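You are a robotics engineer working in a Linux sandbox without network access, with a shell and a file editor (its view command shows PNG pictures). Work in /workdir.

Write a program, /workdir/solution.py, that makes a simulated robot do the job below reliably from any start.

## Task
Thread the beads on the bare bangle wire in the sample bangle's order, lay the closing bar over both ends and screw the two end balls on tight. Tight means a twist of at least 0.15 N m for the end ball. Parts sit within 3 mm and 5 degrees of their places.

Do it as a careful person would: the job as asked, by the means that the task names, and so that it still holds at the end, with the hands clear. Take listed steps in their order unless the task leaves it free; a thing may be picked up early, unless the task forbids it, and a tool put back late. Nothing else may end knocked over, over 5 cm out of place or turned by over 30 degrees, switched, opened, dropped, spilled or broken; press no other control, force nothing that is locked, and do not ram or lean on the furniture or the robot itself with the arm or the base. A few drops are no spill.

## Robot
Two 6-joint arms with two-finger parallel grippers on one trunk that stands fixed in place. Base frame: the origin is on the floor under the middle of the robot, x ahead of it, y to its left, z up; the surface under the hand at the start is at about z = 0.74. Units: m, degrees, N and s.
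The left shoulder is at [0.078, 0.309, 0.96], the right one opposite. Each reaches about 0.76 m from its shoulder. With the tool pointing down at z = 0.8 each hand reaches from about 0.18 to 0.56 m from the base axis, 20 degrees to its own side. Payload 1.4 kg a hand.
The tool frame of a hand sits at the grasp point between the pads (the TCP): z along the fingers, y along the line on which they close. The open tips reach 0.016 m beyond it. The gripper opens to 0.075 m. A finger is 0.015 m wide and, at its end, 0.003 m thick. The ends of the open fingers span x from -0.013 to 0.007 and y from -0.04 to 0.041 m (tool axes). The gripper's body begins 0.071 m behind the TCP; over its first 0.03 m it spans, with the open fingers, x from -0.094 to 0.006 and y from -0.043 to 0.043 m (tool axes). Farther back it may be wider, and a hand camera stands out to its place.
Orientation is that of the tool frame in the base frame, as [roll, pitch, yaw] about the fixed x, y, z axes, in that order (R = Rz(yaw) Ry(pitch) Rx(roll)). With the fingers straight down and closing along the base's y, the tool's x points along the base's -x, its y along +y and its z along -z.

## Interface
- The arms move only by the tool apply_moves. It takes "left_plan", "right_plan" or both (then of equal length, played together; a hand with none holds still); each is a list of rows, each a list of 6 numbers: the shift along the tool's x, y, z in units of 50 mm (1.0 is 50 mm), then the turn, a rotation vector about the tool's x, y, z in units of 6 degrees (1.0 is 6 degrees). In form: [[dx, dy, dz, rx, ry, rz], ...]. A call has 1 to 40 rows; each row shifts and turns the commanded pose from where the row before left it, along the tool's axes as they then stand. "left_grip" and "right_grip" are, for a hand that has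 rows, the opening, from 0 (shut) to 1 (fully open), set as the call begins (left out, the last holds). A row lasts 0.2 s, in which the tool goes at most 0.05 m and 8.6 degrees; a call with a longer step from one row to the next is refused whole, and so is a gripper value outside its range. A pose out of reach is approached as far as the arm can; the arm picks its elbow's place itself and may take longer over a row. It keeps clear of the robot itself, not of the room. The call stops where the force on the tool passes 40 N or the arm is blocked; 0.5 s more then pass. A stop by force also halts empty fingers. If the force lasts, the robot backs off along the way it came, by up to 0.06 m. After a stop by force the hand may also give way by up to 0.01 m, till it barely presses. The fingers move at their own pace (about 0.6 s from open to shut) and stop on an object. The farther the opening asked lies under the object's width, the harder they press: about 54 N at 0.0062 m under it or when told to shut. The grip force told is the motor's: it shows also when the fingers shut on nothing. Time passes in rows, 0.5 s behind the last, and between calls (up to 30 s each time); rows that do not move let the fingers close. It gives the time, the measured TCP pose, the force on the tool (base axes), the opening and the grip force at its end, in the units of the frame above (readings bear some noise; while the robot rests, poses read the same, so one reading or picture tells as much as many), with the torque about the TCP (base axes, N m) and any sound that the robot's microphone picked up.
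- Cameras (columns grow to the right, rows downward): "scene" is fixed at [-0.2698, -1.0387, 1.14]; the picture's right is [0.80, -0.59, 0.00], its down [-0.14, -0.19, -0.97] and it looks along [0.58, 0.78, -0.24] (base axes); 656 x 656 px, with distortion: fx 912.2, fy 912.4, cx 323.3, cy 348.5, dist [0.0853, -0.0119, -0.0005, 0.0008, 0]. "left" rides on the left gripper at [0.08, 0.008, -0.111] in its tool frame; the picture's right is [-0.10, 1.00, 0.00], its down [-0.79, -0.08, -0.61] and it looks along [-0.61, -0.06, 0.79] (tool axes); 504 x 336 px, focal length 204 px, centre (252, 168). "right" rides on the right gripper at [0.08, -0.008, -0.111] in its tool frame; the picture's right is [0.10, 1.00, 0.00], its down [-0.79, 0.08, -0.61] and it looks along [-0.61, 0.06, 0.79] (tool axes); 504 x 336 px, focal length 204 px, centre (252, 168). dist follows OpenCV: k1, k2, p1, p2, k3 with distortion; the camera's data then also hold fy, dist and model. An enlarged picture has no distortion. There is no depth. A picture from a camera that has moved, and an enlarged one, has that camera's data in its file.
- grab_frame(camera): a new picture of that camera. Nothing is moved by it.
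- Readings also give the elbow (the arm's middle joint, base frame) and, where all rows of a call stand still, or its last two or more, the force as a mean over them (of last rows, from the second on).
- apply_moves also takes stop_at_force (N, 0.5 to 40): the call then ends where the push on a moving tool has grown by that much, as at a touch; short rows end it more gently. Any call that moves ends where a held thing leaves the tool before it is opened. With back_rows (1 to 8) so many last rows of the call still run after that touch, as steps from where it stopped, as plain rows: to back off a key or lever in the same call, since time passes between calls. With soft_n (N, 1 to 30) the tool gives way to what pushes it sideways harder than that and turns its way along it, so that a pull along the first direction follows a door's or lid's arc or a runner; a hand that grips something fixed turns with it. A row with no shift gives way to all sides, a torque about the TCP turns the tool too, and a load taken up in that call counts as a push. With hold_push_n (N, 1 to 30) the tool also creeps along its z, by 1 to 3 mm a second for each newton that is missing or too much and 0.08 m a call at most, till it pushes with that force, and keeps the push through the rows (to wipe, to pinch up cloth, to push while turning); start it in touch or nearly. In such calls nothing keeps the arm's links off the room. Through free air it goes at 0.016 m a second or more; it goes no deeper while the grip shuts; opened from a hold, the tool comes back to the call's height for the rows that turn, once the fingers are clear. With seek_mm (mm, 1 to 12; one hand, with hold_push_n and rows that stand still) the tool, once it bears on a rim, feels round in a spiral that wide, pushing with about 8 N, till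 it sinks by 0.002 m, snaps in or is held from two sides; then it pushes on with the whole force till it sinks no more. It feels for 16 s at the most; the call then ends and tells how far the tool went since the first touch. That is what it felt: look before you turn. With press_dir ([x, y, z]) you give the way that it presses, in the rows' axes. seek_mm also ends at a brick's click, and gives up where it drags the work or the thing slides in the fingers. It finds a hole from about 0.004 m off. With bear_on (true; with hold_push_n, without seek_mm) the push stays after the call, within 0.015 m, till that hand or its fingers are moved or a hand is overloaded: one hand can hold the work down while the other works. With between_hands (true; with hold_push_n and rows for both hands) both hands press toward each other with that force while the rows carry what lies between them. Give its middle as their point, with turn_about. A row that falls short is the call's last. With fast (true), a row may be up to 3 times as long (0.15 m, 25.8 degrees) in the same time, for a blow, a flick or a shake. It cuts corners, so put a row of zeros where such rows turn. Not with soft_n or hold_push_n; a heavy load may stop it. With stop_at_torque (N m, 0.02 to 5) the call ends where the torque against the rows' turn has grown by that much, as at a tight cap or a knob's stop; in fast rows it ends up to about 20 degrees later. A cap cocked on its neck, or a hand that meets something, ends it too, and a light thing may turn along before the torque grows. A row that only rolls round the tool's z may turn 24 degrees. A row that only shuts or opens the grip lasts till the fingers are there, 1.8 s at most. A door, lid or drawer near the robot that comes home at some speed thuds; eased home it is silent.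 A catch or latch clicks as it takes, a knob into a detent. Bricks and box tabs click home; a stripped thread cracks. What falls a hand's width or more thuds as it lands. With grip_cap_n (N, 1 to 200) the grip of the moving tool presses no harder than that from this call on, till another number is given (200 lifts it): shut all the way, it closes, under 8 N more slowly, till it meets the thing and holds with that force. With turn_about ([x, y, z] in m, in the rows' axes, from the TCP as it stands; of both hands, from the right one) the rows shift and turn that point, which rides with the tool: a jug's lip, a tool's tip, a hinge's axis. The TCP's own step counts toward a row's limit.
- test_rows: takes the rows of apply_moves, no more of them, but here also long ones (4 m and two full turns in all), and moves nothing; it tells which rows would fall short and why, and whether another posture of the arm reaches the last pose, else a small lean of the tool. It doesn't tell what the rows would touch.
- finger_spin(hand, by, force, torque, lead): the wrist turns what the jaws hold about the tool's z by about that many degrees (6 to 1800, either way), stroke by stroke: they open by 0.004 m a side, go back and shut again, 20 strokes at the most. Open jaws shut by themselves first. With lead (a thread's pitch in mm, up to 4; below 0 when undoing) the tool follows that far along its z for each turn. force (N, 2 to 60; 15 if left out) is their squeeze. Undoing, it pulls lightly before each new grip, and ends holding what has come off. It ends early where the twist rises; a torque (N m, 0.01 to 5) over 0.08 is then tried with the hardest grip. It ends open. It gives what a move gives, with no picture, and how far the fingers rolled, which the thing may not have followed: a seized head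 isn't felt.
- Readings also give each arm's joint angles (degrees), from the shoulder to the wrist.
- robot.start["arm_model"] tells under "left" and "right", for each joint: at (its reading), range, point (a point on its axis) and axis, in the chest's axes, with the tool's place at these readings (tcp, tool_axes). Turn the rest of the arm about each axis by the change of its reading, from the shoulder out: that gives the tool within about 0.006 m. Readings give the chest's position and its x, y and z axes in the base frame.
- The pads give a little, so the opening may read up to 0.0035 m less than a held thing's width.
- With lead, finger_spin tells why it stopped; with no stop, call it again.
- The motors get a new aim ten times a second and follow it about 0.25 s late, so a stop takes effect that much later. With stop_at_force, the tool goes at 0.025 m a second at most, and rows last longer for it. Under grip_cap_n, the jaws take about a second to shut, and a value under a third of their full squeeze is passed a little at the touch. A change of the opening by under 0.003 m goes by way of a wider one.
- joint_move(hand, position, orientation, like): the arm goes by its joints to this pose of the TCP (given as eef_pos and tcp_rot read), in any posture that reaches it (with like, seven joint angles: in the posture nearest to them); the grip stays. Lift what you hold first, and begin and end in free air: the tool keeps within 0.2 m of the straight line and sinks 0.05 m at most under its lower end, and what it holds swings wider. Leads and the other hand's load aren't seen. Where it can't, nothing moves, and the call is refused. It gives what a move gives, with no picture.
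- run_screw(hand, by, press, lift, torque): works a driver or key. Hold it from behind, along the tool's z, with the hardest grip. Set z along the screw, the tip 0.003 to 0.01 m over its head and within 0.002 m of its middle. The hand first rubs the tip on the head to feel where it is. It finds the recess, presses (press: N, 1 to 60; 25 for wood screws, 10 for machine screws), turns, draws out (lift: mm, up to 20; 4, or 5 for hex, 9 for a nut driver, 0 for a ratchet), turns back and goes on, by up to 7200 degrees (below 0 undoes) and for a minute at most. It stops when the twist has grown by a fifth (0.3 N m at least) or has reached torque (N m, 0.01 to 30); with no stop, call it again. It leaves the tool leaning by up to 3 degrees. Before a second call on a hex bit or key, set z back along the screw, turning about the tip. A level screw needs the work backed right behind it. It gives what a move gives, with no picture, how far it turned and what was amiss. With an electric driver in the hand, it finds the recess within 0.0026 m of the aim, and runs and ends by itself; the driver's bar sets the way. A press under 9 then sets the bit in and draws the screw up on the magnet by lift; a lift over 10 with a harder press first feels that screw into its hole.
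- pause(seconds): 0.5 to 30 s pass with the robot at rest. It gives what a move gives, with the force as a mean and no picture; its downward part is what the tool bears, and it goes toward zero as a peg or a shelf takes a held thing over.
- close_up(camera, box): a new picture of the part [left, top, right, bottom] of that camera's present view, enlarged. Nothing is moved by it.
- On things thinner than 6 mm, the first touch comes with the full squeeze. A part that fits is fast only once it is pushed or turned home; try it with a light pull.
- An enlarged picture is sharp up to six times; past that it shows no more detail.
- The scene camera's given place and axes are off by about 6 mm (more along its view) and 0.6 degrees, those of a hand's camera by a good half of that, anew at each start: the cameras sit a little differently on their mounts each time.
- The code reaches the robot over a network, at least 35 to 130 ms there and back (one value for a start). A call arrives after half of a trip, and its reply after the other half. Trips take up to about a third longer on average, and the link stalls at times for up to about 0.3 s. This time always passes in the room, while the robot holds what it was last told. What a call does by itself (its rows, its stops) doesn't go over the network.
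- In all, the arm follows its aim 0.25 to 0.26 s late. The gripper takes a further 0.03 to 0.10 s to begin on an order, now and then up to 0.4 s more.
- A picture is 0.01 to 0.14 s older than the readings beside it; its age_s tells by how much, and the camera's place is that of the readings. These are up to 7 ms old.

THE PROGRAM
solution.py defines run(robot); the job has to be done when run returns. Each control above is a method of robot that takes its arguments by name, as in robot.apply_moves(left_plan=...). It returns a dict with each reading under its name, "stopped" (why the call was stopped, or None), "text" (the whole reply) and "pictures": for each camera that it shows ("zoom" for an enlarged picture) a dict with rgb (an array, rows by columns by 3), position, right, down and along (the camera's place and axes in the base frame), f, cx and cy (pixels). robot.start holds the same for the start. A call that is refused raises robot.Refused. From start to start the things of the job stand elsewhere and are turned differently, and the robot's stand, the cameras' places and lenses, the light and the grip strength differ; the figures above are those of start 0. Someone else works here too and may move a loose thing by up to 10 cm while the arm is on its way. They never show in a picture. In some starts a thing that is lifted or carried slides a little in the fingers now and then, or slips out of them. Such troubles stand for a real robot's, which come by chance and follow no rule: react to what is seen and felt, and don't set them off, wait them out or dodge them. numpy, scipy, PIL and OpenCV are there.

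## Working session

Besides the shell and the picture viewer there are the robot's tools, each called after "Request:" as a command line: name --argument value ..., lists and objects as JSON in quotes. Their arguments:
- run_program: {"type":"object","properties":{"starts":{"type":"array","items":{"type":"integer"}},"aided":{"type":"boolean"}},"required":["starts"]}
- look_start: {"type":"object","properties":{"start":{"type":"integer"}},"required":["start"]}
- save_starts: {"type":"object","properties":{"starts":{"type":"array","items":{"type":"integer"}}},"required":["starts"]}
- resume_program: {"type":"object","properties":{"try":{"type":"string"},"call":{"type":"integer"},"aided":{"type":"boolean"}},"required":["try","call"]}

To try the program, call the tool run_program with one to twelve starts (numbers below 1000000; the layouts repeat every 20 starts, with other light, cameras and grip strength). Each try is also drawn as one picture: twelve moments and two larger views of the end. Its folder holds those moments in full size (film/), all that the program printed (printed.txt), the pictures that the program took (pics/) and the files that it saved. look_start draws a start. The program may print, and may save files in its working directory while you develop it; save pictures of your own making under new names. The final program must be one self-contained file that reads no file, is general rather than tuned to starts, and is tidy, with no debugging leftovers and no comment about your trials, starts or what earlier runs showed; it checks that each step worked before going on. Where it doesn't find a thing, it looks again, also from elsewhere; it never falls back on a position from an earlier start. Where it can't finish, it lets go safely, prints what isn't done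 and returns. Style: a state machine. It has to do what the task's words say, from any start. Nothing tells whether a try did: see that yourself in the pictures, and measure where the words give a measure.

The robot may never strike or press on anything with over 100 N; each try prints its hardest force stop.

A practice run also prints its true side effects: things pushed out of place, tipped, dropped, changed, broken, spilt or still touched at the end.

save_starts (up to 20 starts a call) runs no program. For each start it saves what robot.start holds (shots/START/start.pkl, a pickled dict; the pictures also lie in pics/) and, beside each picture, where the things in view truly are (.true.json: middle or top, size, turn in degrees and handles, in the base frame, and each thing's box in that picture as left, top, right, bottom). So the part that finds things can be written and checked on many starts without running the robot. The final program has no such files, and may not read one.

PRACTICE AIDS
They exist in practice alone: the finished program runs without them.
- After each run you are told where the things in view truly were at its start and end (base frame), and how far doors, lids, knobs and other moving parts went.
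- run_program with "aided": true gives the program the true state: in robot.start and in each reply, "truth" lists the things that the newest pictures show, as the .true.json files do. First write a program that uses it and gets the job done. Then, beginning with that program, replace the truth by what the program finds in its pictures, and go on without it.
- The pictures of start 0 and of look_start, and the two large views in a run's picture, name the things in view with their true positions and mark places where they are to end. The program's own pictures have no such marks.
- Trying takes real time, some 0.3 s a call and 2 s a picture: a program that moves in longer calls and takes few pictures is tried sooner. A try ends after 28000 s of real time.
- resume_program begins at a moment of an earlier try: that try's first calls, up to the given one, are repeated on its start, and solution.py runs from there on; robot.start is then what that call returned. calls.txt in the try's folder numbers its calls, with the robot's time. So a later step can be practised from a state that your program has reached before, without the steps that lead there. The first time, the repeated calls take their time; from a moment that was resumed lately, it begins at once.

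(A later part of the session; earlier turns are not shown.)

```bash
cd /workdir && cat src/65_plan.py src/47_parts.py src/50_arm.py
```

```text
# ---------------------------------------------------------------- choosing grasps

PICK_PITCHES = (-35, -20, 0, 20, 25, 30, 35, 40, 45, 50, 53)
RELEASE_PITCHES = np.arange(-35, 51)
FIRST_STROKE = 45


class Grasp:
    """How a hand holds a part, or is to: frame is the part's, in the tool's axes, with its x ahead of the hand."""

    def __init__(self, arm, part, rotation, point):
        self.arm, self.part, self.rotation, self.point = arm, part, rotation, point
        self.opening = self.frame = None
        self.saw(pose(rotation.T @ part.frame[:3, :3], point))

    def saw(self, frame):
        """Take over where the part was seen in the tool's axes, as far as the flat pads allow it."""
        axis = frame[:3, 2]
        if self.part.kind != 'ball' and axis[0] + axis[2] > 0:
            axis = -axis
        across = frame[:3, 1] * np.sign(frame[1, 1]) if self.part.kind == 'bar' else np.array([1e-3, 1, 0])
        ahead = unit(np.cross(np.clip(across, -0.025, [0.025, 1, 0.025]), axis))
        between_pads = np.clip(frame[:3, 3], [-1, -0.001, -1], [1, 0.001, 1])
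        self.frame = pose(np.transpose([ahead, np.cross(axis, ahead), axis]), between_pads)

    @property
    def held_at(self):
        return self.arm.here @ self.frame

    def tool_over(self, height):
        """The tool pose so high over the one that takes the part where it lies."""
        return pose_with(self.rotation, self.point, self.part.position + height * UP)

    def tool_for(self, yaw, position):
        """The tool pose that holds the part upright at a position."""
        return upright(yaw, position) @ np.linalg.inv(self.frame)

    def release(self):
        """How many more grasps the part needs if it is set down as well as can be, and the pitch for that."""
        ups = -level(RELEASE_PITCHES)[:, :2] @ self.frame[[2, 0], 2]
        ups = ups if self.part.kind == 'ball' else np.abs(ups)
        if ups.max() > 0.96 or self.part.kind == 'bar':
            return 1, RELEASE_PITCHES[ups.argmax()]
        if np.abs(ups).min() < 0.14:
            return 2, RELEASE_PITCHES[np.abs(ups).argmin()]
        return 3, RELEASE_PITCHES[np.abs(ups).argmax()]

    def delivery(self, bangle, attempt=0):
        """A heading from which the hand can put the part on the wire, another for each attempt; or None.

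        Round parts come best from before the other end: the span of the ends then gives the truest distance.
        The bar must be held so that the camera sees its top.
        """
        x, y, z = self.frame[:3, 2]
        if not (15 <= np.degrees(np.arctan2(-x, -z)) <= (47 if self.part.kind == 'bar' else 58) and abs(y) < 0.25):
            return None
        over = bangle.tip(bangle.end) + 0.035 * UP
        angles = np.array([90, -90]) if self.part.kind == 'bar' else bangle.end * np.array([20, 10, 30, 0, 40, -10, 50])
        strokes = (0, FIRST_STROKE) if self.part.kind == 'ball' else (0,)
        for yaw in bangle.yaw + np.roll(angles, -attempt):
            if all(self.arm.reaches(self.tool_for(yaw - stroke, over)) for stroke in strokes):
                return yaw
        return None


def grip_point(pitch, depth):
    """Where a part's middle sits on the pads (tool axes) when their lowest corner is so far below it."""
    sine, cosine = abs(np.sin(np.radians(pitch))), np.cos(np.radians(pitch))
    inward = min(depth / (sine + cosine), 0.0048)
    across = min((depth - inward * cosine) / max(sine, 1e-3), 0.005) if pitch else 0.0065
    return np.array([0.007 - across if pitch > 0 else across - 0.006, 0, 0.016 - inward])


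def grasp_options(arms, part):
    """Ways to take a part: what speaks against each, how many more grasps it leaves to do, and the grasp.

    The bar sets the hand's heading, so there the hand may lean sideways to reach farther.
    """
    step, leans = (180, (0, 4, 8)) if part.kind == 'bar' else (10, (0,))
    yaws = heading(part.frame[:3, 0]) + np.arange(0, 360, step)
    for arm, yaw, pitch, lean in itertools.product(arms, yaws, PICK_PITCHES, np.radians(leans)):
        swing, far = wrap(yaw - arm.bearing(part.position)), norm((part.position - arm.foot)[:2])
        if abs(swing) < 125 and far < 0.53 + 0.26 * (np.sin(np.radians(pitch)) * np.cos(np.radians(swing)) + lean):
            rotation = turn(-np.sign(swing) * lean * level(yaw)) @ tool_rotation(yaw, pitch)
            grasp = Grasp(arm, part, rotation, grip_point(pitch, part.depth - 0.0005 - 0.01 * lean))
            tried = sum(np.exp(-norm(turn_vector(r.T @ rotation)) / 0.3) for r in part.tried)
            cost = abs(swing) / 40 + abs(pitch - 38) / 15 + 20 * (max(far - 0.5, 0) + lean) + 4 * tried
            more = grasp.release()[0]
            yield from ((cost + 10 * n, n, grasp) for n in ((0, 1) if more == 1 else (more,)))


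def plan_grasp(arms, table, part, most=3):
    """The best grasp of a part after which it needs at most so many more, or None."""
    best, least, deliverable = None, np.inf, {}
    for cost, more, grasp in sorted(grasp_options(arms, part), key=lambda option: option[0]):
        if more > most or cost >= least:
            continue
        arm, goal = grasp.arm, grasp.tool_over(0.0)
        key = (arm, *np.round(grasp.frame[:3, 2], 2))
        if not more and key not in deliverable:
            deliverable[key] = grasp.delivery(table.bangle) is not None
        if not (more or deliverable[key]):
            continue
        cost += 3 * (not table.in_sight(place(goal, arm.mount[:3, 3]), part))
        for opening, narrow in ((0.032, 0), (0.024, 1)):
            room = table.room(goal, opening, part)
            total = cost + narrow + (max(0.007 - room, 0) / 0.002) ** 2
            if room > -0.004 and total < least and table.admits(arm, goal, spare=0.005):
                best, least, grasp.opening = grasp, total, opening
    return best


def plan_drag(arms, table, part):
    """An arm, its pose with the lower open finger hooked over a part, and a shift that brings the part nearer."""
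    for arm in sorted(arms, key=lambda a: norm(a.foot - part.position)):
        for pitch, swing, roll in itertools.product((60, 68, 76), (0, -10, 10, -25, 25, -40, 40), (90, -90)):
            yaw = arm.bearing(part.position) + swing
            finger = np.array([0, -np.sign(roll) * (FULL_OPENING / 2 + 0.003), 0.008])
            hook, shift = part.position + part.depth * UP + 0.005 * level(yaw), -0.04 * level(yaw)
            goal = pose_with(tool_rotation(yaw, pitch, roll), finger, hook)
            if (all(table.room(shifted(goal, t * shift), FULL_OPENING, part) > -0.004 for t in (0, 0.5, 1))
                    and all(table.admits(arm, shifted(goal, by), spare=0.005) for by in (0.01 * UP, shift))):
                return arm, goal, shift
    raise Trouble(f'the {part} is out of reach')


class Swing:
    """The widest clockwise swing of a hand round a ball on the wire.

    The hand's errors change along the swing, so the ball's place is kept for each heading.
    """
    PITCH = 35
    POINT = np.array([0.002, 0, 0.0105])

    def __init__(self, arms, ball):
        self.curve = np.array([ball])
        swings = [(arm, [yaw for yaw in arm.bearing(ball) + np.arange(72, -73, -8)
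                         if arm.reaches(self.tool_at(yaw, 0.005), spare=0.015)]) for arm in arms]
        self.arm, yaws = max(swings, key=lambda swing: len(swing[1]) - norm(swing[0].foot - ball))
        if len(yaws) < 5:
            raise Trouble('no hand can swing round the end ball')
        self.first, self.last = yaws[0], yaws[-1]

    def ball_at(self, yaw):
        return np.polyval(self.curve, yaw)

    def saw(self, yaw, ball):
        self.curve[-1] += ball - self.ball_at(yaw)

    def tool_at(self, yaw, above=0.0, point=POINT):
        return pose_with(tool_rotation(yaw, self.PITCH), point, self.ball_at(yaw) + above * UP)


def plan_set_down(arms, table, grasp, regrasp):
    """A tool pose that lays the held part on the table; for a regrasp, so that the next grasp is a better one."""
    more, pitch = grasp.release()
    fallback = None
    for spot in table.free_spots(0.06 if grasp.part.kind == 'bar' else 0.035)[:12]:
        for swing in sorted(range(-120, 121, 15), key=abs):
            rotation = tool_rotation(grasp.arm.bearing(spot) + swing, pitch)
            laid = Part(grasp.part.kind, pose(rotation @ grasp.frame[:3, :3], spot))
            laid.frame[2, 3] += laid.depth
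            goal = pose_with(rotation, grasp.frame[:3, 3], laid.position)
            if (table.room(goal, 0.032, laid) > 0
                    and all(table.admits(grasp.arm, shifted(goal, z * UP)) for z in (0, 0.02))):
                if not regrasp or plan_grasp(arms, table, laid, more - 1):
                    return goal
                fallback = goal if fallback is None else fallback
    if fallback is None:
        raise Trouble(f'there is no place to set the {grasp.part} down')
    return fallback
# ---------------------------------------------------------------- the parts and the bangle

@dataclass(eq=False)
class Part:
    """A bead (by its colour), a 'ball' or the 'bar'. The z of its frame is what points up on the wire's end."""
    kind: str
    frame: np.ndarray
    tried: list = field(default_factory=list)

    def __str__(self):
        return {'ball': 'end ball', 'bar': 'closing bar'}.get(self.kind, f'{self.kind} bead')

    @property
    def is_bead(self):
        return self.kind not in ('ball', 'bar')

    @property
    def position(self):
        return self.frame[:3, 3]

    @property
    def shape(self):
        return {'ball': BALL, 'bar': BAR}.get(self.kind, BEAD)

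    @property
    def height(self):
        return {'ball': BALL_HEIGHT, 'bar': BAR_SIZE[2]}.get(self.kind, BEAD_HEIGHT)

    @property
    def depth(self):
        """How far the fingers can reach below its middle. On its rest the bar has air under it."""
        if self.kind == 'bar':
            return 0.007 if self.position[2] > BAR_REST_Z - 0.008 else self.height / 2 + 0.001
        return self.height / 2 if abs(self.frame[2, 2]) > 0.95 else RADIUS

    @property
    def block(self):
        if self.kind == 'bar':
            return Block(self.position, self.position[2] + self.height / 2, (0.1, 0.034), heading(self.frame[:3, 0]))
        return Block(self.position, self.position[2] + self.depth, radius=RADIUS)

    def kind_in(self, view):
        """What kind of round part a picture shows on this one's flank."""
        eye = local(self.frame, view.eye)
        flank = view.facing(place(self.frame, 0.9 * RADIUS * unit(eye * [1, 1, 0])), 0.0002, 14)
        return kind_of(np.median(tones(flank.rgb), (0, 1)) - view.table_tone, view.table_tone)

    def fit_lie(self, views):
        """Find how a round part lies: on one of its ends, on its side, or leaning on something."""
        lies = [(0, 0, 0.1)] + [(yaw, 90, 0) for yaw in range(0, 180 if self.is_bead else 360, 15)]
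        lies += [(yaw, tilt, 0) for yaw in range(0, 360, 30) for tilt in (30, 60)] if self.is_bead else [(0, 180, 0)]
        found = []
        for view, point in views:
            edges = Edges(view, point, 0.012, 0.00015)
            found.append([])
            for yaw, tilt, favour in lies:
                fit = edges.find(self.shape, [upright(yaw, point, tilt)], 0.0015, tilt=10 if self.is_bead else 1)
                shows_mouth = not self.is_bead and fit.axis @ unit(point - view.eye) > 0.45
                mouth = edges.fit(BALL_MOUTH, fit.frame, depth=1e-4).support if shows_mouth else 0
                found[-1].append((fit.support + favour * (fit.axis[2] > 0.98) + 2 * max(mouth - 0.4, 0), fit))
        best = np.sum([[score for score, _ in row] for row in found], 0).argmax()
        fit = found[0][best][1]
        tilt = np.degrees(np.arccos(fit.axis[2]))
        tilt -= wrap(tilt, 90) * (abs(wrap(tilt, 90)) < 10)
        view, point = views[0]
        self.frame = upright(heading(fit.axis), (fit.position + point) / 2, tilt)
        lowest = point[2] - self.height / 2 + self.depth - 0.002
        self.frame[:3, 3] = meet_level(view.eye, self.position - view.eye, max(self.position[2], lowest))
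        return fit.support


class Bangle:
    """A bangle. Its frame lies midway between the wire's ends, with y toward the left one.

    places holds its parts in these axes, in the order in which they go on; count tells how many are on.
    """

    def __init__(self, frame):
        self.frame, self.count = frame, 0
        self.places = [Part('bead', upright(90 * end, [0, end * y, -drop], lean))
                       for y, drop, lean in BEAD_PLACES for end in (1, -1)]
        self.places.append(Part('bar', upright(90, [0, 0, -0.01])))
        self.places += [Part('ball', upright(0, [0, end * WIRE_SPAN / 2, 0.003])) for end in (1, -1)]

    @property
    def middle(self):
        return self.frame[:3, 3]

    @property
    def yaw(self):
        return heading(self.frame[:3, 0])

    @property
    def next(self):
        return self.places[self.count]

    @property
    def has_bar(self):
        return self.count > BAR_INDEX

    @property
    def end(self):
        """Which end the next part goes on: 1 left, -1 right, 0 both."""
        return np.sign(self.next.position[1])

    @property
    def block(self):
        return Block(self.middle, self.middle[2] + 0.011, BAR_SIZE[1::-1], self.yaw)

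    @property
    def corners(self):
        return place(self.frame, [(0, y, z) for y in (-0.04, 0.04) for z in (-CHARM_DROP, 0.005)])

    def tip(self, end):
        return place(self.frame, [0, end * WIRE_SPAN / 2, 0])

    def find(self, view, turns):
        """Find it in a picture, turned by about one of these angles. Returns whether the picture bears that out."""
        bare = WIRE_STUB if self.has_bar else WIRE_END
        pieces = [(p.shape if i < self.count else WIRE_PIECE, p.frame) for i, p in enumerate(self.places)
                  if p.is_bead or i < self.count]
        pieces += [(bare, upright(0, ball.position * [1, 1, 0])) for ball in self.places[self.count:][-2:]]
        edges = Edges(view, self.corners.mean(0), 0.07, 0.00025)
        frame, sight = self.frame, unit(self.middle - view.eye)
        for angles, step, reach in ((turns, 0.004, 0.01), (range(-3, 4), 0.0015, 0.003)):
            guesses = [upright(heading(frame[:3, 0]) + angle, frame[:3, 3] + k * step * sight)
                       for angle in angles for k in (-1, 0, 1)]
            fit = edges.find(Shape.joined(pieces, frame, view), guesses, reach, keep=2, depth=0.005, tilt=1, spin=5)
            frame = upright(heading(fit.frame[:3, 0]), fit.position)
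        note('wire', fit.support, frame[:3, 3] * 1e3, heading(frame[:3, 0]))
        if fit.support > 0.33:
            self.frame = frame
        return self.frame is frame

    def find_end(self, view, reach, in_front):
        """Find the bare end that the next bead goes on. Its distance from the camera follows from the span of both."""
        tips = np.array([self.tip(1), self.tip(-1)])
        edges = [Edges(view, tip, 0.015 + reach, 0.00013, in_front) for tip in tips]
        for leeway in (reach, 0.0018):
            fits = [near.find(WIRE_END, [upright(0, tip)], leeway, depth=1e-4) for near, tip in zip(edges, tips)]
            clearer = np.argmax([fit.support for fit in fits])
            tips += fits[clearer].position - tips[clearer]
        note('ends', *[f.support for f in fits], (fits[0].position - self.tip(1)) * 1e3, (fits[1].position - self.tip(-1)) * 1e3)
        rays = np.array([fit.position - view.eye for fit in fits])
        along, sights = self.frame[:3, 1], unit(rays)
        weights = np.eye(3) + 10 * np.outer(along, along)
        design = np.vstack([weights @ (sights.T * [1, -1]), 0.12 * np.eye(2)])
        fars = np.linalg.lstsq(design, np.r_[weights @ (WIRE_SPAN * along - rays[0] + rays[1]), 0, 0], rcond=None)[0]
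        left, right = view.eye + rays + fars[:, None] * sights
        note('fars', fars * 1e3, (left - right - WIRE_SPAN * along) * 1e3)
        found = (fits[0].support * fits[1].support > 0.22 and norm(left - right - WIRE_SPAN * along) < 0.0025
                 and np.abs(fars).max() < reach)
        if found:
            self.frame = shifted(self.frame, (left if self.end > 0 else right) - self.tip(self.end))
        return found

    def part_at(self, index):
        return Part(self.places[index].kind, self.frame @ self.places[index].frame)

    def wears(self, index, view):
        """Whether a picture shows one of its parts in its place. A bead under other parts shows less of its outline."""
        part = self.part_at(index)
        size, pixel, reach = {BAR: (0.06, 0.0003, 0.003), BALL: (0.02, 0.0002, 0.006),
                              BEAD: (0.0175, 0.0002, 0.003)}[part.shape]
        fit = Edges(view, part.position, size, pixel).find(part.shape, [part.frame], reach, depth=1e-4, tilt=3)
        note('check', part, fit.support, (fit.position - part.position) * 1e3, Part(part.kind, fit.frame).kind_in(view))
        least = 0.2 if part.is_bead and index < self.count else 0.4
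        return fit.support > least and (not part.is_bead or Part(part.kind, fit.frame).kind_in(view) == part.kind)
# ---------------------------------------------------------------- moving

FULL_OPENING = 0.075
GRIP_POINT = np.array([0.0025, 0.0, 0.0125])


class Arm(Chain):
    """One arm. Its soft joints stop short of their aim, so each is aimed past its goal."""
    SLACK = np.radians([0.29, 0.45, 0.27, 0.32, 0.22, 0.2])
    LEAST_STEP = np.radians([0.06, 0.12, 0.12, 0.12, 0.12, 0.12])
    PLAY = np.radians(0.12)
    MOST_BIAS = np.radians([0.8, 1.8, 2.6, 2.2, 1.2, 1.2])
    STIFFNESS = np.array([100, 130, 130, 30, 25, 15])

    def __init__(self, robot, side, shared):
        super().__init__(robot.start, side)
        self.robot, self.shared = robot, shared
        self.sign = 1 if side == 'left' else -1
        self.aim = self.read_pose(robot.start)
        self.bias, self.doubt = np.zeros(6), 6.0
        self.picture = robot.start['pictures'][side]
        self.opening = FULL_OPENING
        self._joints = (robot.start, self.read_joints(robot.start))

    @property
    def reading(self):
        return self.shared['reading']

    @property
    def joints(self):
        """The joint angles. The first joint has some play, within which the arm stays where it was."""
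        if self._joints[0] is not self.reading:
            q = self.read_joints(self.reading)
            q[0] = np.clip(self._joints[1][0], q[0] - self.PLAY, q[0] + self.PLAY)
            self._joints = (self.reading, q)
        return self._joints[1]

    @property
    def here(self):
        return self.true(self.joints)

    @property
    def width(self):
        return self.reading[self.side + '_width']

    def send(self, aims, opening=None, step=0.03, swing=7.0, rest=0, **options):
        """Move the commanded pose along straight lines through the aims. Returns whether a torque stopped it."""
        rows, start = [], self.aim
        for end in aims:
            twist, shift = turn_vector(start[:3, :3].T @ end[:3, :3]), end[:3, 3] - start[:3, 3]
            count = int(np.ceil(max(norm(shift) / step, np.degrees(norm(twist)) / swing, 1)))
            for i in range(count):
                axes = start[:3, :3] @ turn(twist * i / count)
                rows.append((np.r_[shift @ axes / 0.05, np.degrees(twist) / 6] / count).tolist())
            start = end
        rows += [[0.0] * 6] * rest
        if opening is not None:
            options[self.side + '_grip'], self.opening = opening / FULL_OPENING, opening
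        for first in range(0, len(rows), 40):
            self.shared['reading'] = self.robot.apply_moves(**{self.side + '_plan': rows[first:first + 40]}, **options)
            stopped = self.reading['stopped']
            if stopped:
                self.aim = self.read_pose(self.reading)
                if 'torque' in stopped:
                    return True
                raise Trouble(stopped)
            if 'out of reach' in self.reading['text'] or 'leant on' in self.reading['text']:
                self.stay()
                raise Trouble(f'the {self.side} hand fell short of its aim')
        self.aim = start
        return False

    def stay(self):
        """Make the pose that the arm has got to its commanded one."""
        self.aim, self.doubt = self.read_pose(self.reading), 6.0
        position, rotation, angles = (self.reading[self.side + k] for k in ('_eef_pos', '_tcp_rot', '_joint angles'))
        self.shared['reading'] = self.robot.joint_move(hand=self.side, position=position, orientation=rotation,
                                                       like=angles)

    def move(self, *goals, free=True, press=0.0, **options):
        """Bring the true tool through the goals. In free air, what it misses the last one by corrects the bias."""
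        aims, q = [], self.joints
        first = q
        for goal in goals:
            before, q = q, self.solve(goal, q)[0]
            way = np.clip((q - before) / self.LEAST_STEP, -1, 1)
            strain = -press * self.jacobian(q, GRIP_POINT)[2] / self.STIFFNESS
            aims.append(self.nominal(q + way * self.SLACK + strain - self.bias))
        stopped = self.send(aims, **options)
        self.doubt = min(self.doubt + 0.15 + (np.abs(q - first).max() / 0.15) ** 2, 6.0)
        if free and not stopped:
            miss = self.joints - q
            if np.abs(miss).max() > np.radians(8):
                self.stay()
                raise Trouble(f'the {self.side} arm is held up')
            self.doubt += 6.0 * (np.abs(miss).max() > np.radians(0.8))
            self.doubt /= 1 + self.doubt
            self.bias = np.clip(self.bias + self.doubt * miss, -self.MOST_BIAS, self.MOST_BIAS)
        return stopped

    def settle(self, goal, within, tries=5):
        """Move to a pose in free air till the tool rests that near it sideways."""
        for _ in range(tries):
            self.move(goal, step=0.006)
            miss = place(self.here, GRIP_POINT) - place(goal, GRIP_POINT)
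            if norm(miss * [1, 1, 0.6]) < within:
                return
        if norm(miss) > within + 0.004:
            raise Trouble(f'the {self.side} hand does not get to its place')

    def nudge(self, shift, **options):
        return self.move(shifted(self.here, shift), **options)

    def grip(self, opening, **options):
        return self.send([], opening, rest=1, **options)

    def look(self, box):
        picture = self.robot.close_up(camera=self.side, box=[float(b) for b in box])['pictures']['zoom']
        return HandView(picture, self, self.joints)

    def look_at(self, points, margin=0.015):
        """A picture, as much enlarged as is of use, of some points with a margin round them."""
        view, points = HandView(self.picture, self, self.joints), np.reshape(points, (-1, 3))
        size, pixels = np.array(view.rgb.shape[1::-1]), view.project(points)
        border = margin * view.focal / local(view.frame, points)[:, 2].min()
        half = size * np.clip(((np.ptp(pixels, axis=0) + 2 * border) / size).max(), 1 / 6, 1) / 2
        middle = np.clip((pixels.min(0) + pixels.max(0)) / 2, half, size - half)
        return self.look(np.r_[middle - half, middle + half])
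```

```bash
cd /workdir && cat src/10_kin.py src/30_round.py src/48_table.py src/60_survey.py; cat an66.py; cat pics.py; ls runs | tail -30
```

```text
# ---------------------------------------------------------------- arms

JOINTS = [0, 1, 3, 4, 5, 6]
HAND_MASS_POINT = np.array([-0.0445, 0.0, -0.12])
CAMERA_POINT = np.array([0.087, 0.0, -0.12])


class Chain:
    """Kinematics of one arm, and how the true hand and camera lie off the readings.

    errors: joint offsets (6), sag of the three pitch joints (3), shift of the arm's foot (3),
    turn (3) and shift (3) of the camera on its mount.
    """
    USUAL_ERRORS = np.r_[np.zeros(6), np.radians([0.5, 0.5, 2.0]), np.zeros(9)]
    ERROR_SCALE = np.r_[np.radians([0.5, 0.6, 0.6, 3, 3, 3]), np.radians([0.7, 1, 2]), 0.015, 0.008, 0.01,
                        np.radians([0.3] * 3), 0.004, 0.004, 0.008]

    def __init__(self, start, side):
        model, chest = start['arm_model'][side], np.array(start['chest position'])
        self.side = side
        self.zero = np.radians(model['at'])[JOINTS]
        self.limits = np.radians(model['range'])[JOINTS]
        self.points = np.array(model['point'])[JOINTS] + chest
        self.axes = unit(np.array(model['axis'])[JOINTS])
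        self.tool = pose(Rotation.from_matrix(np.transpose(model['tool_axes'])).as_matrix(), model['tcp'] + chest)
        self.foot = self.points[0]
        self.given_mount = np.linalg.inv(self.read_pose(start)) @ camera_pose(start['pictures'][side])
        self.errors = self.USUAL_ERRORS.copy()
        self.table_tone = np.zeros(3)

    def read_pose(self, reading):
        rotation = Rotation.from_euler('xyz', reading[self.side + '_tcp_rot'], degrees=True)
        return pose(rotation.as_matrix(), reading[self.side + '_eef_pos'])

    def read_joints(self, reading):
        seed = np.radians(reading[self.side + '_joint angles'])[JOINTS]
        return self.invert(self.read_pose(reading), seed, self.nominal, self.limits + [-0.05, 0.05])[0]

    def links(self, q):
        """The tool pose, and each joint's axis and a point on it."""
        frame, axes, points = np.eye(4), np.empty((6, 3)), np.empty((6, 3))
        for i, rotation in enumerate(turn(self.axes * (q - self.zero)[:, None])):
            axes[i], points[i] = frame[:3, :3] @ self.axes[i], place(frame, self.points[i])
            frame = frame @ pose(rotation, self.points[i] - rotation @ self.points[i])
        return frame @ self.tool, axes, points

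    def nominal(self, q):
        return self.links(q)[0]

    def jacobian(self, q, tool_point=(0.0, 0.0, 0.0)):
        tool, axes, points = self.links(q)
        return np.vstack([np.cross(axes, place(tool, tool_point) - points).T, axes.T])

    def wrist_spheres(self, q):
        """Spheres that cover the wrist and the forearm's end: x, y, z (tool axes) and radius."""
        tool, axes, points = self.links(q)
        middle = points[4] - 0.039 * axes[4]
        centres = [*np.linspace(points[5], middle, 3), *np.linspace(middle, points[3], 4),
                   *np.linspace(middle, middle + 0.07 * axes[4], 4), *np.linspace(points[3], points[2], 10)[:4]]
        return np.c_[local(tool, centres), np.full(len(centres), 0.035)]

    def true(self, q):
        """Where the tool truly is at these readings."""
        bent = q + self.errors[:6]
        bent[1:4] -= self.errors[6:9] * (self.jacobian(q, HAND_MASS_POINT)[2, 1:4] + [0.35, 0.25, 0.05])
        tool = self.nominal(bent)
        return shifted(tool, self.offset(tool[:3, 3]))

    def offset(self, point):
        """The shift of the whole arm, and that the hand travels a little less far than it is read to."""
        return self.errors[9:12] - [0.007, 0.014, 0] * (point - [0.4, self.foot[1] / 2, 0])

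    @property
    def mount(self):
        return self.given_mount @ pose(turn(self.errors[12:15]), self.errors[15:18])

    def bearing(self, point):
        return heading(point - self.foot)

    def solve(self, goal, seed, spare=0.004):
        """Joint angles for a true tool pose. The elbow keeps some reach to spare, as a straight arm is unsteady."""
        upper, lower = np.diff(self.points[1:4], axis=0)
        outward = self.offset(goal[:3, 3]) @ level(self.bearing(goal[:3, 3]))
        spare += max(outward, -outward - 0.008, 0)
        limits = self.limits + [0.03, -0.03]
        limits[2, 0] = (self.zero[2] - np.arccos(unit(upper) @ unit(lower))
                        + 2 * np.arccos(1 - spare / (norm(upper) + norm(lower))))
        return self.invert(goal, seed, self.true, limits)

    def nearest(self, goal, seed):
        """The pose nearest to a goal that the arm gets to with ease."""
        return self.true(self.solve(goal, seed, spare=0.012)[0])

    def reaches(self, goal, spare=0.01):
        """Whether the arm gets to a pose without folding up, and with the camera clear of the robot's trunk."""
        q, miss = self.solve(goal, self.zero, spare)
        camera = place(self.nominal(q), CAMERA_POINT)
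        over_trunk = camera[2] > 0.92 and norm((camera - self.foot)[:2]) > 0.115
        return miss < 3e-4 and q[1] > np.radians(-28) and (camera[0] > 0.205 or abs(camera[1]) > 0.48 or over_trunk)

    def invert(self, goal, q, forward, limits):
        """Joint angles for a tool pose, and by how much they miss it."""
        weights = np.array([1, 1, 1, 0.2, 0.2, 0.2])
        for _ in range(25):
            now = forward(q)
            miss = weights * np.r_[goal[:3, 3] - now[:3, 3], turn_vector(goal[:3, :3] @ now[:3, :3].T)]
            jac = weights[:, None] * self.jacobian(q)
            for _ in range(2):
                step = np.linalg.solve(jac.T @ jac + 2e-5 * np.eye(6), jac.T @ miss)
                jac[:, np.clip(q + step, *limits.T) == q] = 0
            if np.abs(step).max() < 1e-5:
                break
            q = np.clip(q + step * min(1.0, 0.4 / np.abs(step).max()), *limits.T)
        return q, norm(miss)


def finger_corners(opening, side):
    """The corners of one finger (tool axes)."""
    outline = [(0.007, 0.016, 0.003), (-0.006, 0.016, 0.003), (-0.075, -0.06, 0.0055), (0.007, -0.06, 0.0055)]
    return np.array([[x, side * (opening / 2 + t), z] for x, z, thick in outline for t in (0, thick)])
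# ---------------------------------------------------------------- beads and balls in pictures

# Redness and blueness of each kind of round part against the table's.
PALETTE = {'white': (-0.06, 0.19), 'teal': (-1.84, 1.09), 'pink': (1.12, 0.24), 'yellow': (0.27, -2.13),
           'purple': (0.64, 1.44), 'red': (2.31, -0.69), 'orange': (1.31, -1.86), 'blue': (-1.12, 2.04),
           'ball': (0.28, -1.32)}


@dataclass(eq=False)
class Sighting:
    """A round thing in one picture."""
    view: View
    ray: np.ndarray
    distance: float
    roundness: float
    kind: str
    free: float

    def at(self, z=TABLE_Z + RADIUS):
        return meet_level(self.view.eye, self.view.frame[:3, :3] @ self.ray, z)


def colour_of(tone):
    """The palette's name for a tone that is given against the table's, or None."""
    misses = {name: norm(tone[1:] - np.array(hue)) / (0.13 + 0.3 * norm(hue)) for name, hue in PALETTE.items()}
    name = min(misses, key=misses.get)
    return name if misses[name] < 1 else None


def kind_of(tone, table_tone):
    """The kind of round part with a tone that is given against the table's. Gold is paler than yellow."""
    name = colour_of(tone)
    if name in ('yellow', 'ball'):
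        _, green, blue = rgb_of(tone + table_tone) / rgb_of(table_tone)
        return 'ball' if blue > green * (0.27 + 0.15 * green) else 'yellow'
    return None if name == 'white' and tone[0] < -0.8 else name


def is_stand(tone):
    return (tone[..., 1] < -0.8) & (np.abs(tone[..., 2] - 0.6) < 0.7)


def is_ground(tone):
    """Whether tones, given against the table's, are those of the table, a beading board or the stand's foot."""
    return (np.abs(tone[..., 1]) < 0.25) & (np.abs(tone[..., 2]) < 0.62) & (tone[..., 0] > -1.25) | is_stand(tone)


def round_spots(view, floor=0.12):
    """Places on the table where a bead-sized disc stands out from all that is round it."""
    middle = view.on_level(np.array(view.rgb.shape[1::-1]) / 2, TABLE_Z)
    size = RADIUS * view.focal / norm(middle - view.eye)
    step = max(2, int(size / 6))
    pixels = view.pixels(step)
    points = view.on_level(pixels, TABLE_Z + RADIUS)
    rays = unit(points - view.eye)
    across = unit(np.cross(rays, view.frame[:3, 1]))
    a, b = (view.project(points + RADIUS * e) - pixels for e in (across, np.cross(rays, across)))
    image = tones(view.rgb, max(0.8, size / 12))
    steps = [norm(sample(image, pixels + 0.7 * (a * c + b * s)) - sample(image, pixels + 1.25 * (a * c + b * s)))
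             for c, s in circle(20)]
    score = np.sort(steps, 0)[2:9].mean(0)
    score[(points[..., 0] < 0.13) | (points[..., 0] > 0.92) | (np.abs(points[..., 1]) > 0.75)] = 0
    peaks = (score > floor) & (score == cv2.dilate(score, np.ones((7, 7), np.uint8)))
    return sorted(zip(score[peaks], points[peaks]), key=lambda spot: -spot[0])


def fit_round(view, point):
    """Fit the outline of the bead-sized ball that lies about at a point."""
    radius = 32.0
    patch = view.facing(point, RADIUS / radius, 60)
    image = tones(patch.rgb, max(1.0, 0.5 * patch.focal / view.focal))
    spokes = circle(72)
    centre = patch.centre.copy()
    design = np.c_[spokes, np.ones(len(spokes))]
    for reach in (9, 4):
        radii = radius + np.arange(-reach, reach + 0.1, 0.5)
        along = centre + spokes[:, None] * radii[:, None]
        best = norm(sample(image, along + spokes[:, None]) - sample(image, along - spokes[:, None])).argmax(1)
        edge, found = centre + spokes * radii[best, None], (best > 0) & (best < len(radii) - 1)
        for scale in (4, 2, 1.5, 1, 1, 1):
            miss = norm(edge - centre) - radius
            weight = found / (1 + (miss / scale) ** 2) + 1e-6
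            step = np.linalg.lstsq(design * weight[:, None], miss * weight, rcond=None)[0]
            centre, radius = centre + step[:2], radius + step[2]
    inside = np.median(image[norm(patch.pixels() - np.clip(centre, 30, 90)) < 26], 0) - view.table_tone
    ring = sample(image, centre + 46 * spokes) - view.table_tone
    return Sighting(view, patch.ray(centre) @ view.frame[:3, :3], RADIUS * patch.focal / max(radius, 1.0),
                    np.mean(found & (np.abs(miss) < 2)), kind_of(inside, view.table_tone), np.mean(is_ground(ring)))


def sight_round_parts(view):
    """The beads and balls that a picture shows on the table."""
    out = []
    for contrast, point in round_spots(view):
        size = RADIUS * view.focal / local(view.frame, point)[2]
        if size < 4.2 or not view.shows(point, 1.2 * size) or any(norm(s.at() - point) < 0.01 for s in out):
            continue
        seen = fit_round(view, point)
        if (seen.kind and seen.roundness > 0.42 and seen.free > 0.6 and (seen.kind == 'white' or contrast > 0.5)
                and 0.8 < seen.distance / norm(point - view.eye) < 1.35):
            out.append(seen)
    return out
# ---------------------------------------------------------------- what is where

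def hand_spheres(opening):
    """Spheres that cover the fingers, and others that cover the rest of the hand: x, y, z (tool axes) and radius."""
    outline = np.array([(0.007, -0.06), (0.007, 0.016), (-0.006, 0.016), (-0.075, -0.06)])
    edge = np.concatenate([np.linspace(a, b, n) for a, b, n in zip(outline, outline[1:], (16, 4, 20))])
    fingers = [(x, side * y, z, 0) for x, z in edge for side in (-1, 1) for y in (RADIUS + 0.002, opening / 2 + 0.0035)]
    body = [(x, y, -0.073, 0.002) for x in np.linspace(-0.092, 0.004, 6) for y in np.linspace(-0.041, 0.041, 5)]
    cube = np.array(list(itertools.product((-0.009, 0.009), (-0.017, 0, 0.017), (-0.009, 0.009))))
    camera = [(*corner, 0.004) for corner in CAMERA_POINT + cube @ turn([0, 0.66, 0])]
    bracket = [(x, 0, -0.125, 0.006) for x in (0.0, 0.02, 0.04, 0.06)]
    motor = [(-0.044, 0, z, 0.034) for z in (-0.105, -0.13)]
    return np.array(fingers), np.array(body + camera + bracket + motor)


class Table:
    """The things on the table, as last seen."""
    SURFACE = Block(TABLE_Z * UP, TABLE_Z, (4.0, 4.0))
    TRUNK = Block(np.zeros(3), 0.875, (0.33, 0.9))

    def __init__(self):
        self.cups, self.boards, self.parts = [], [], []
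        self.bangle = self.sample = self.stand = None

    def find_fixtures(self, top):
        """Find the things that stay on the table."""
        stand = top.stand()
        if not (self.sample and self.sample.count):
            self.sample = Bangle(top.sample())
        self.stand, self.boards, self.cups = stand, self.boards or top.boards(), self.cups or top.cups()
        self.bangle = self.bangle or Bangle(np.eye(4))
        self.bangle.frame[:3, 3] = [*stand.middle[:2], WIRE_TOP_Z]

    def find_parts(self, top, sightings):
        """Find the loose parts: the bar, the beads and the balls."""
        bar = None if self.bangle.has_bar else top.bar()
        if bar is not None:
            self.parts = [part for part in self.parts if part.kind != 'bar'] + [Part('bar', bar)]
        groups = group_sightings([seen for seen in sightings if self.is_loose(seen)], 0.008)
        for group in sorted(groups, key=len, reverse=True):
            if sum(seen.roundness - 0.38 for seen in group) > 0.3:
                self.add(group[0].kind, self.rest_point(group))

    @property
    def fixtures(self):
        """The tall things: cups, the bangle, and the sample with its base and its back board."""
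        frame, yaw = self.sample.frame, self.sample.yaw
        return self.cups + [self.bangle.block, Block(frame[:3, 3], TABLE_Z + 0.055, (0.055, 0.112), yaw),
                            Block(place(frame, [0.008, 0, 0]), SAMPLE_TOP_Z + 0.03, (0.036, 0.1), yaw)]

    def is_loose(self, seen):
        """Whether a sighting is of a part on the table, not of something on a tall thing before it."""
        line = np.linspace(seen.at(), seen.view.eye, 100)
        return all(b.gap(line).min() > 0 for b in self.fixtures + [p.block for p in self.parts if p.kind == 'bar'])

    def ground(self, point):
        return max(block.top for block in [self.SURFACE, self.stand, *self.boards] if block.beside(point) < 0)

    def rest_point(self, group):
        on_stand = group[0].at(STAND_TOP_Z + 0.007)
        return on_stand if self.stand.beside(on_stand) < 0 else group[0].at(rest_height(group))

    def add(self, kind, point):
        if not any(norm(p.position - point) < 0.011 for p in self.parts):
            self.parts.append(Part(kind, upright(0, point)))

    def update(self, view, middle, radius):
        """Take the round parts about a place from a new picture. Returns the kinds and places of those it shows."""
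        found = [(s.kind, self.rest_point([s])) for s in sight_round_parts(view)
                 if self.is_loose(s) and (s.kind != 'white' or s.roundness > 0.53)]
        self.parts = [p for p in self.parts if p.kind == 'bar' or norm(p.position - middle) > radius
                      or any(p.kind == kind and norm(p.position - point) < 0.012 for kind, point in found)]
        for kind, point in found:
            self.add(kind, point)
        return found

    def blocks(self, without=None):
        return ([self.SURFACE, self.TRUNK, self.stand] + self.fixtures + self.boards
                + [p.block for p in self.parts if without is None or norm(p.position - without.position) > 0.01])

    def in_sight(self, eye, part):
        """Whether nothing stands between a camera and the upper half of a part."""
        line = np.linspace(part.position, eye, 60)[3:]
        return all(np.all((b.beside(line) > RADIUS) | (line[:, 2] > b.top)) for b in self.blocks(part))

    def room(self, goal, opening, part):
        """How much room the hand has when it is at a part. Down to -0.004 m it may still do."""
        fingers, rest = hand_spheres(opening)
        finger_points, rest_points = place(goal, fingers[:, :3]), place(goal, rest[:, :3])
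        gaps = []
        for block in self.blocks(part):
            finger_gap, rest_gap = block.gap(finger_points).min(), (block.gap(rest_points) - rest[:, 3]).min()
            if block.top > TABLE_Z + 0.03:
                gaps.append(min(finger_gap, rest_gap) - 0.009)
            else:
                gaps.append(2 * rest_gap - 0.004)
                if block.top > part.position[2] - part.depth + 0.004:
                    gaps.append(finger_gap)
        return min(gaps)

    def admits(self, arm, goal, spare=0.01):
        """Whether an arm reaches a pose, with its wrist clear of the tall things."""
        wrist = arm.wrist_spheres(arm.solve(goal, arm.zero, spare)[0])
        gaps = [block.gap(place(goal, wrist[:, :3])) - wrist[:, 3] for block in self.fixtures + [self.TRUNK]]
        return np.min(gaps) > 0.008 and arm.reaches(goal, spare)

    def rise(self, tool, spheres):
        """By how much a tool pose must be raised so that these spheres pass well above everything."""
        points, radii = place(tool, spheres[:, :3]), spheres[:, 3]
        return max(np.max((b.top + 0.022 + radii - points[:, 2]) * (b.beside(points) < radii + 0.03), initial=0)
                   for b in self.blocks())

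    def free_spots(self, room):
        """Bare places that both hands reach easily, the handiest first."""
        spots = np.array([(x, y, TABLE_Z) for x in np.arange(0.28, 0.46, 0.02) for y in np.arange(-0.2, 0.21, 0.02)])
        spots = spots[np.all([b.beside(spots) > room for b in self.blocks()[1:]], 0)]
        return spots[np.argsort(norm(spots[:, :2] - [0.34, 0]))]
# ---------------------------------------------------------------- ways through the air

# Heading, pitch and place of the left hand for the look over the table; the right hand mirrors them.
SURVEY = [(0, -5, (0.30, 0.30, 1.00)), (0, 8, (0.46, 0.30, 0.98)), (0, 25, (0.53, 0.30, 0.98)),
          (-30, 22, (0.46, 0.08, 1.00)), (-25, 52, (0.42, 0.14, 1.00)), (-25, 35, (0.36, 0.14, 1.00)),
          (-45, 0, (0.31, 0.08, 1.00))]


def park_pose(arm):
    return pose(tool_rotation(arm.sign * 25, 10), [0.27, arm.sign * 0.42, 1.0])


def survey_views(arms, swing):
    """Pictures of the whole table. With a swing (degrees) about the arms' feet they are taken from elsewhere."""
    views = []
    for arm in arms:
        arm.move(park_pose(arm), opening=FULL_OPENING)
    for arm in arms:
        swung = upright(arm.sign * swing, arm.foot) @ upright(0, -arm.foot)
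        for yaw, pitch, (x, y, z) in SURVEY:
            arm.move(swung @ pose(tool_rotation(arm.sign * yaw, pitch), [x, arm.sign * y, z]), rest=1)
            views += [arm.look(box) for box in ([0, 0, 270, 180], [234, 0, 504, 180])]
        arm.table_tone = measure_table_tone([v for v in views if v.chain is arm])
        arm.move(park_pose(arm))
    return views


def view_poses(arms, table, part, elevations):
    """Arms, with poses above all things, whose cameras see a part clear of the fingers."""
    for arm in sorted(arms, key=lambda a: norm(a.foot - part.position)):
        for swing, elevation in itertools.product((0, -30, 30, -60, 60), elevations):
            yaw = arm.bearing(part.position) + swing
            rotation = tool_rotation(yaw, 72 - elevation)
            eye, sight = rotation @ arm.mount[:3, 3], tool_rotation(yaw, 90 - elevation)[:, 2]
            goal = pose(rotation, part.position - eye + sight * (CLEAR_Z + eye[2] - part.position[2]) / sight[2])
            if table.in_sight(goal[:3, 3] + eye, part) and arm.reaches(goal):
                yield arm, goal


def front_poses(arms, bangle, pitch):
    """Arms, with poses, whose cameras see a whole bangle from before it: the less the pitch, the more from above."""
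    for back, arm, swing in itertools.product((0, 0.06, 0.14), arms, (0, -15, 15, -30, 30)):
        rotation = tool_rotation(bangle.yaw + swing, pitch)
        goal = pose_with(rotation, [0.024, 0, 0.071], bangle.middle - back * level(bangle.yaw + swing))
        if arm.reaches(goal):
            yield arm, goal


def way_to(arm, goal, table, load=None):
    """Poses that lead a hand to a goal, in one arch over whatever lies between."""
    first, last = arm.joints, arm.solve(goal, arm.zero)[0]
    spheres = np.concatenate([*hand_spheres(arm.opening), np.zeros((0, 4)) if load is None else load])
    coarse = np.array([arm.true(q) for q in np.linspace(first, last, 6)])
    lengths = [max(norm(b[:3, 3] - a[:3, 3]) / 0.027, norm(turn_vector(a[:3, :3].T @ b[:3, :3])) / 0.11)
               for a, b in zip(coarse, coarse[1:])]
    postures = np.linspace(first, last, 2 + int(sum(lengths)))
    poses = [arm.true(q) for q in postures]
    heights = np.array([p[2, 3] + table.rise(p, np.r_[spheres, arm.wrist_spheres(q)]) for p, q in zip(poses, postures)])
    heights = np.minimum(np.maximum.accumulate(heights), np.maximum.accumulate(heights[::-1])[::-1])
    return [arm.nearest(shifted(p, (z - p[2, 3]) * UP), q) for p, z, q in zip(poses, heights, postures)]
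from lg import *
run='033_start500'
st=pickle.load(open('shots/0/start.pkl','rb'))
import os
fs=sorted(glob.glob(f'runs/{run}/pics/3[5-8]*.json')); ims=[]
for f in fs:
    d=json.load(open(f)); print(os.path.basename(f),d['position'],d['along'],round(d['f']))
    if round(d['f'])!=1227: continue
    rgb=cv2.imread(f[:-4]+'png')[:,:,::-1].copy(); v=View(rgb,d['f'],[d['cx']-.5,d['cy']-.5],camera_pose(d))
    if v.eye[2]>.81: continue
    best=[]
    for dist in (.135,.14,.145,.15,.155):
        p=v.eye+dist*v.ray([252,168]); E=Edges(v,p,.025,.0001); ft=E.find(BEAD,[upright(0,p)],.011,tilt=3); best.append((round(ft.support,2),round(norm(ft.position-v.eye)*1e3,1)))
    print('   ',best,ft.position*1e3)
    ims.append(cv2.resize(np.ascontiguousarray(bgr(v)[::-1,::-1]),None,fx=1.6,fy=1.6,interpolation=cv2.INTER_CUBIC))
mont([np.clip(i*1.6,0,255).astype(np.uint8) for i in ims[-2:]],'tmp/a.jpg',2,806,['',''])
import json,glob,sys,numpy as np,cv2
from mont import mont
def listing(run):
    out=[]
    for f in sorted(glob.glob(f'runs/{run}/pics/*.json')):
        d=json.load(open(f)); out.append((f[:-5],np.array(d['position']),np.array(d['along']),d['f']))
    return out
if __name__=='__main__':
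    run=sys.argv[1]; X=np.array(eval(sys.argv[2])); r=float(sys.argv[3])
    L=[l for l in listing(run) if np.linalg.norm(l[1]-X)<r][:15]
    for l in L: print(l[0].split('/')[-1],l[1],l[2],round(l[3]))
    mont([np.ascontiguousarray(cv2.imread(l[0]+'.png')[::-1,::-1]) for l in L],'tmp/a.jpg',4,440,[l[0].split('/')[-1] for l in L])
031_start400
031_start403
031_start404
031_start410
031_start412
031_start416
031_start417
031_start418
031_start419
031_start427
032_start404
032_start410
032_start412
032_start416
032_start418
032_start419
032_start425
032_start429
033_start500
033_start503
033_start504
033_start506
033_start507
033_start509
033_start510
033_start512
033_start516
033_start517
033_start518
033_start519
```

```bash
cd /workdir && ls runs/033_start500; cat runs/033_start500/printed.txt; sed -n '325,395p' runs/033_start500/calls.txt | cut -c1-260
```

```text
calls.txt
film
film.png
pics
printed.txt
solution.py
pick: the white bead is not where it was
inspect: the white bead is not where it was
pick: the fingers missed the white bead
inspect: the white bead is not where it was
choose: no white bead is in sight
choose: no white bead is in sight
choose: no white bead is in sight
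choose: no white bead is in sight
choose: no white bead is in sight
choose: no white bead is in sight
choose: no white bead is in sight
choose: no white bead is in sight
choose: no white bead is in sight
choose: no white bead is in sight
choose: no white bead is in sight
choose: no white bead is in sight
choose: no white bead is in sight
Not done: white bead, purple bead, purple bead, closing bar, end ball, end ball
325 451.2 s apply_moves
326 451.2 s close_up
327 455.2 s apply_moves
328 455.2 s close_up
329 457.1 s apply_moves
330 458.1 s apply_moves
331 458.1 s close_up
332 459.1 s apply_moves
333 460.3 s apply_moves
334 461.1 s apply_moves
335 461.8 s apply_moves
336 462.6 s apply_moves
337 462.6 s close_up
338 464.6 s apply_moves
339 465.6 s apply_moves
340 466.9 s apply_moves
341 470.6 s apply_moves
342 470.6 s close_up
343 470.7 s close_up
344 473.8 s apply_moves
345 475.2 s apply_moves
346 475.9 s apply_moves
347 477.1 s apply_moves
348 480.9 s apply_moves
349 481.9 s apply_moves
350 483.1 s apply_moves
351 484.9 s apply_moves
352 484.9 s close_up
353 485.0 s close_up
354 486.9 s apply_moves
355 487.0 s close_up
356 487.1 s close_up
357 488.4 s apply_moves
358 488.5 s close_up
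359 488.5 s close_up
360 490.9 s apply_moves
361 491.0 s close_up
362 491.1 s close_up
363 492.9 s apply_moves
364 492.9 s close_up
365 493.0 s close_up
366 494.3 s apply_moves
367 494.4 s close_up
368 494.4 s close_up
369 496.4 s apply_moves
370 496.4 s close_up
371 496.5 s close_up
372 499.5 s apply_moves
373 501.2 s apply_moves
374 501.3 s close_up
375 501.3 s close_up
376 503.3 s apply_moves
377 503.3 s close_up
378 503.4 s close_up
379 504.8 s apply_moves
380 504.8 s close_up
381 504.9 s close_up
382 507.4 s apply_moves
383 507.4 s close_up
384 507.5 s close_up
385 509.3 s apply_moves
386 509.3 s close_up
387 509.4 s close_up
388 510.7 s apply_moves
389 510.8 s close_up
390 510.8 s close_up
391 512.8 s apply_moves
392 512.9 s close_up
393 512.9 s close_up
394 515.9 s apply_moves
395 528.8 s apply_moves
```

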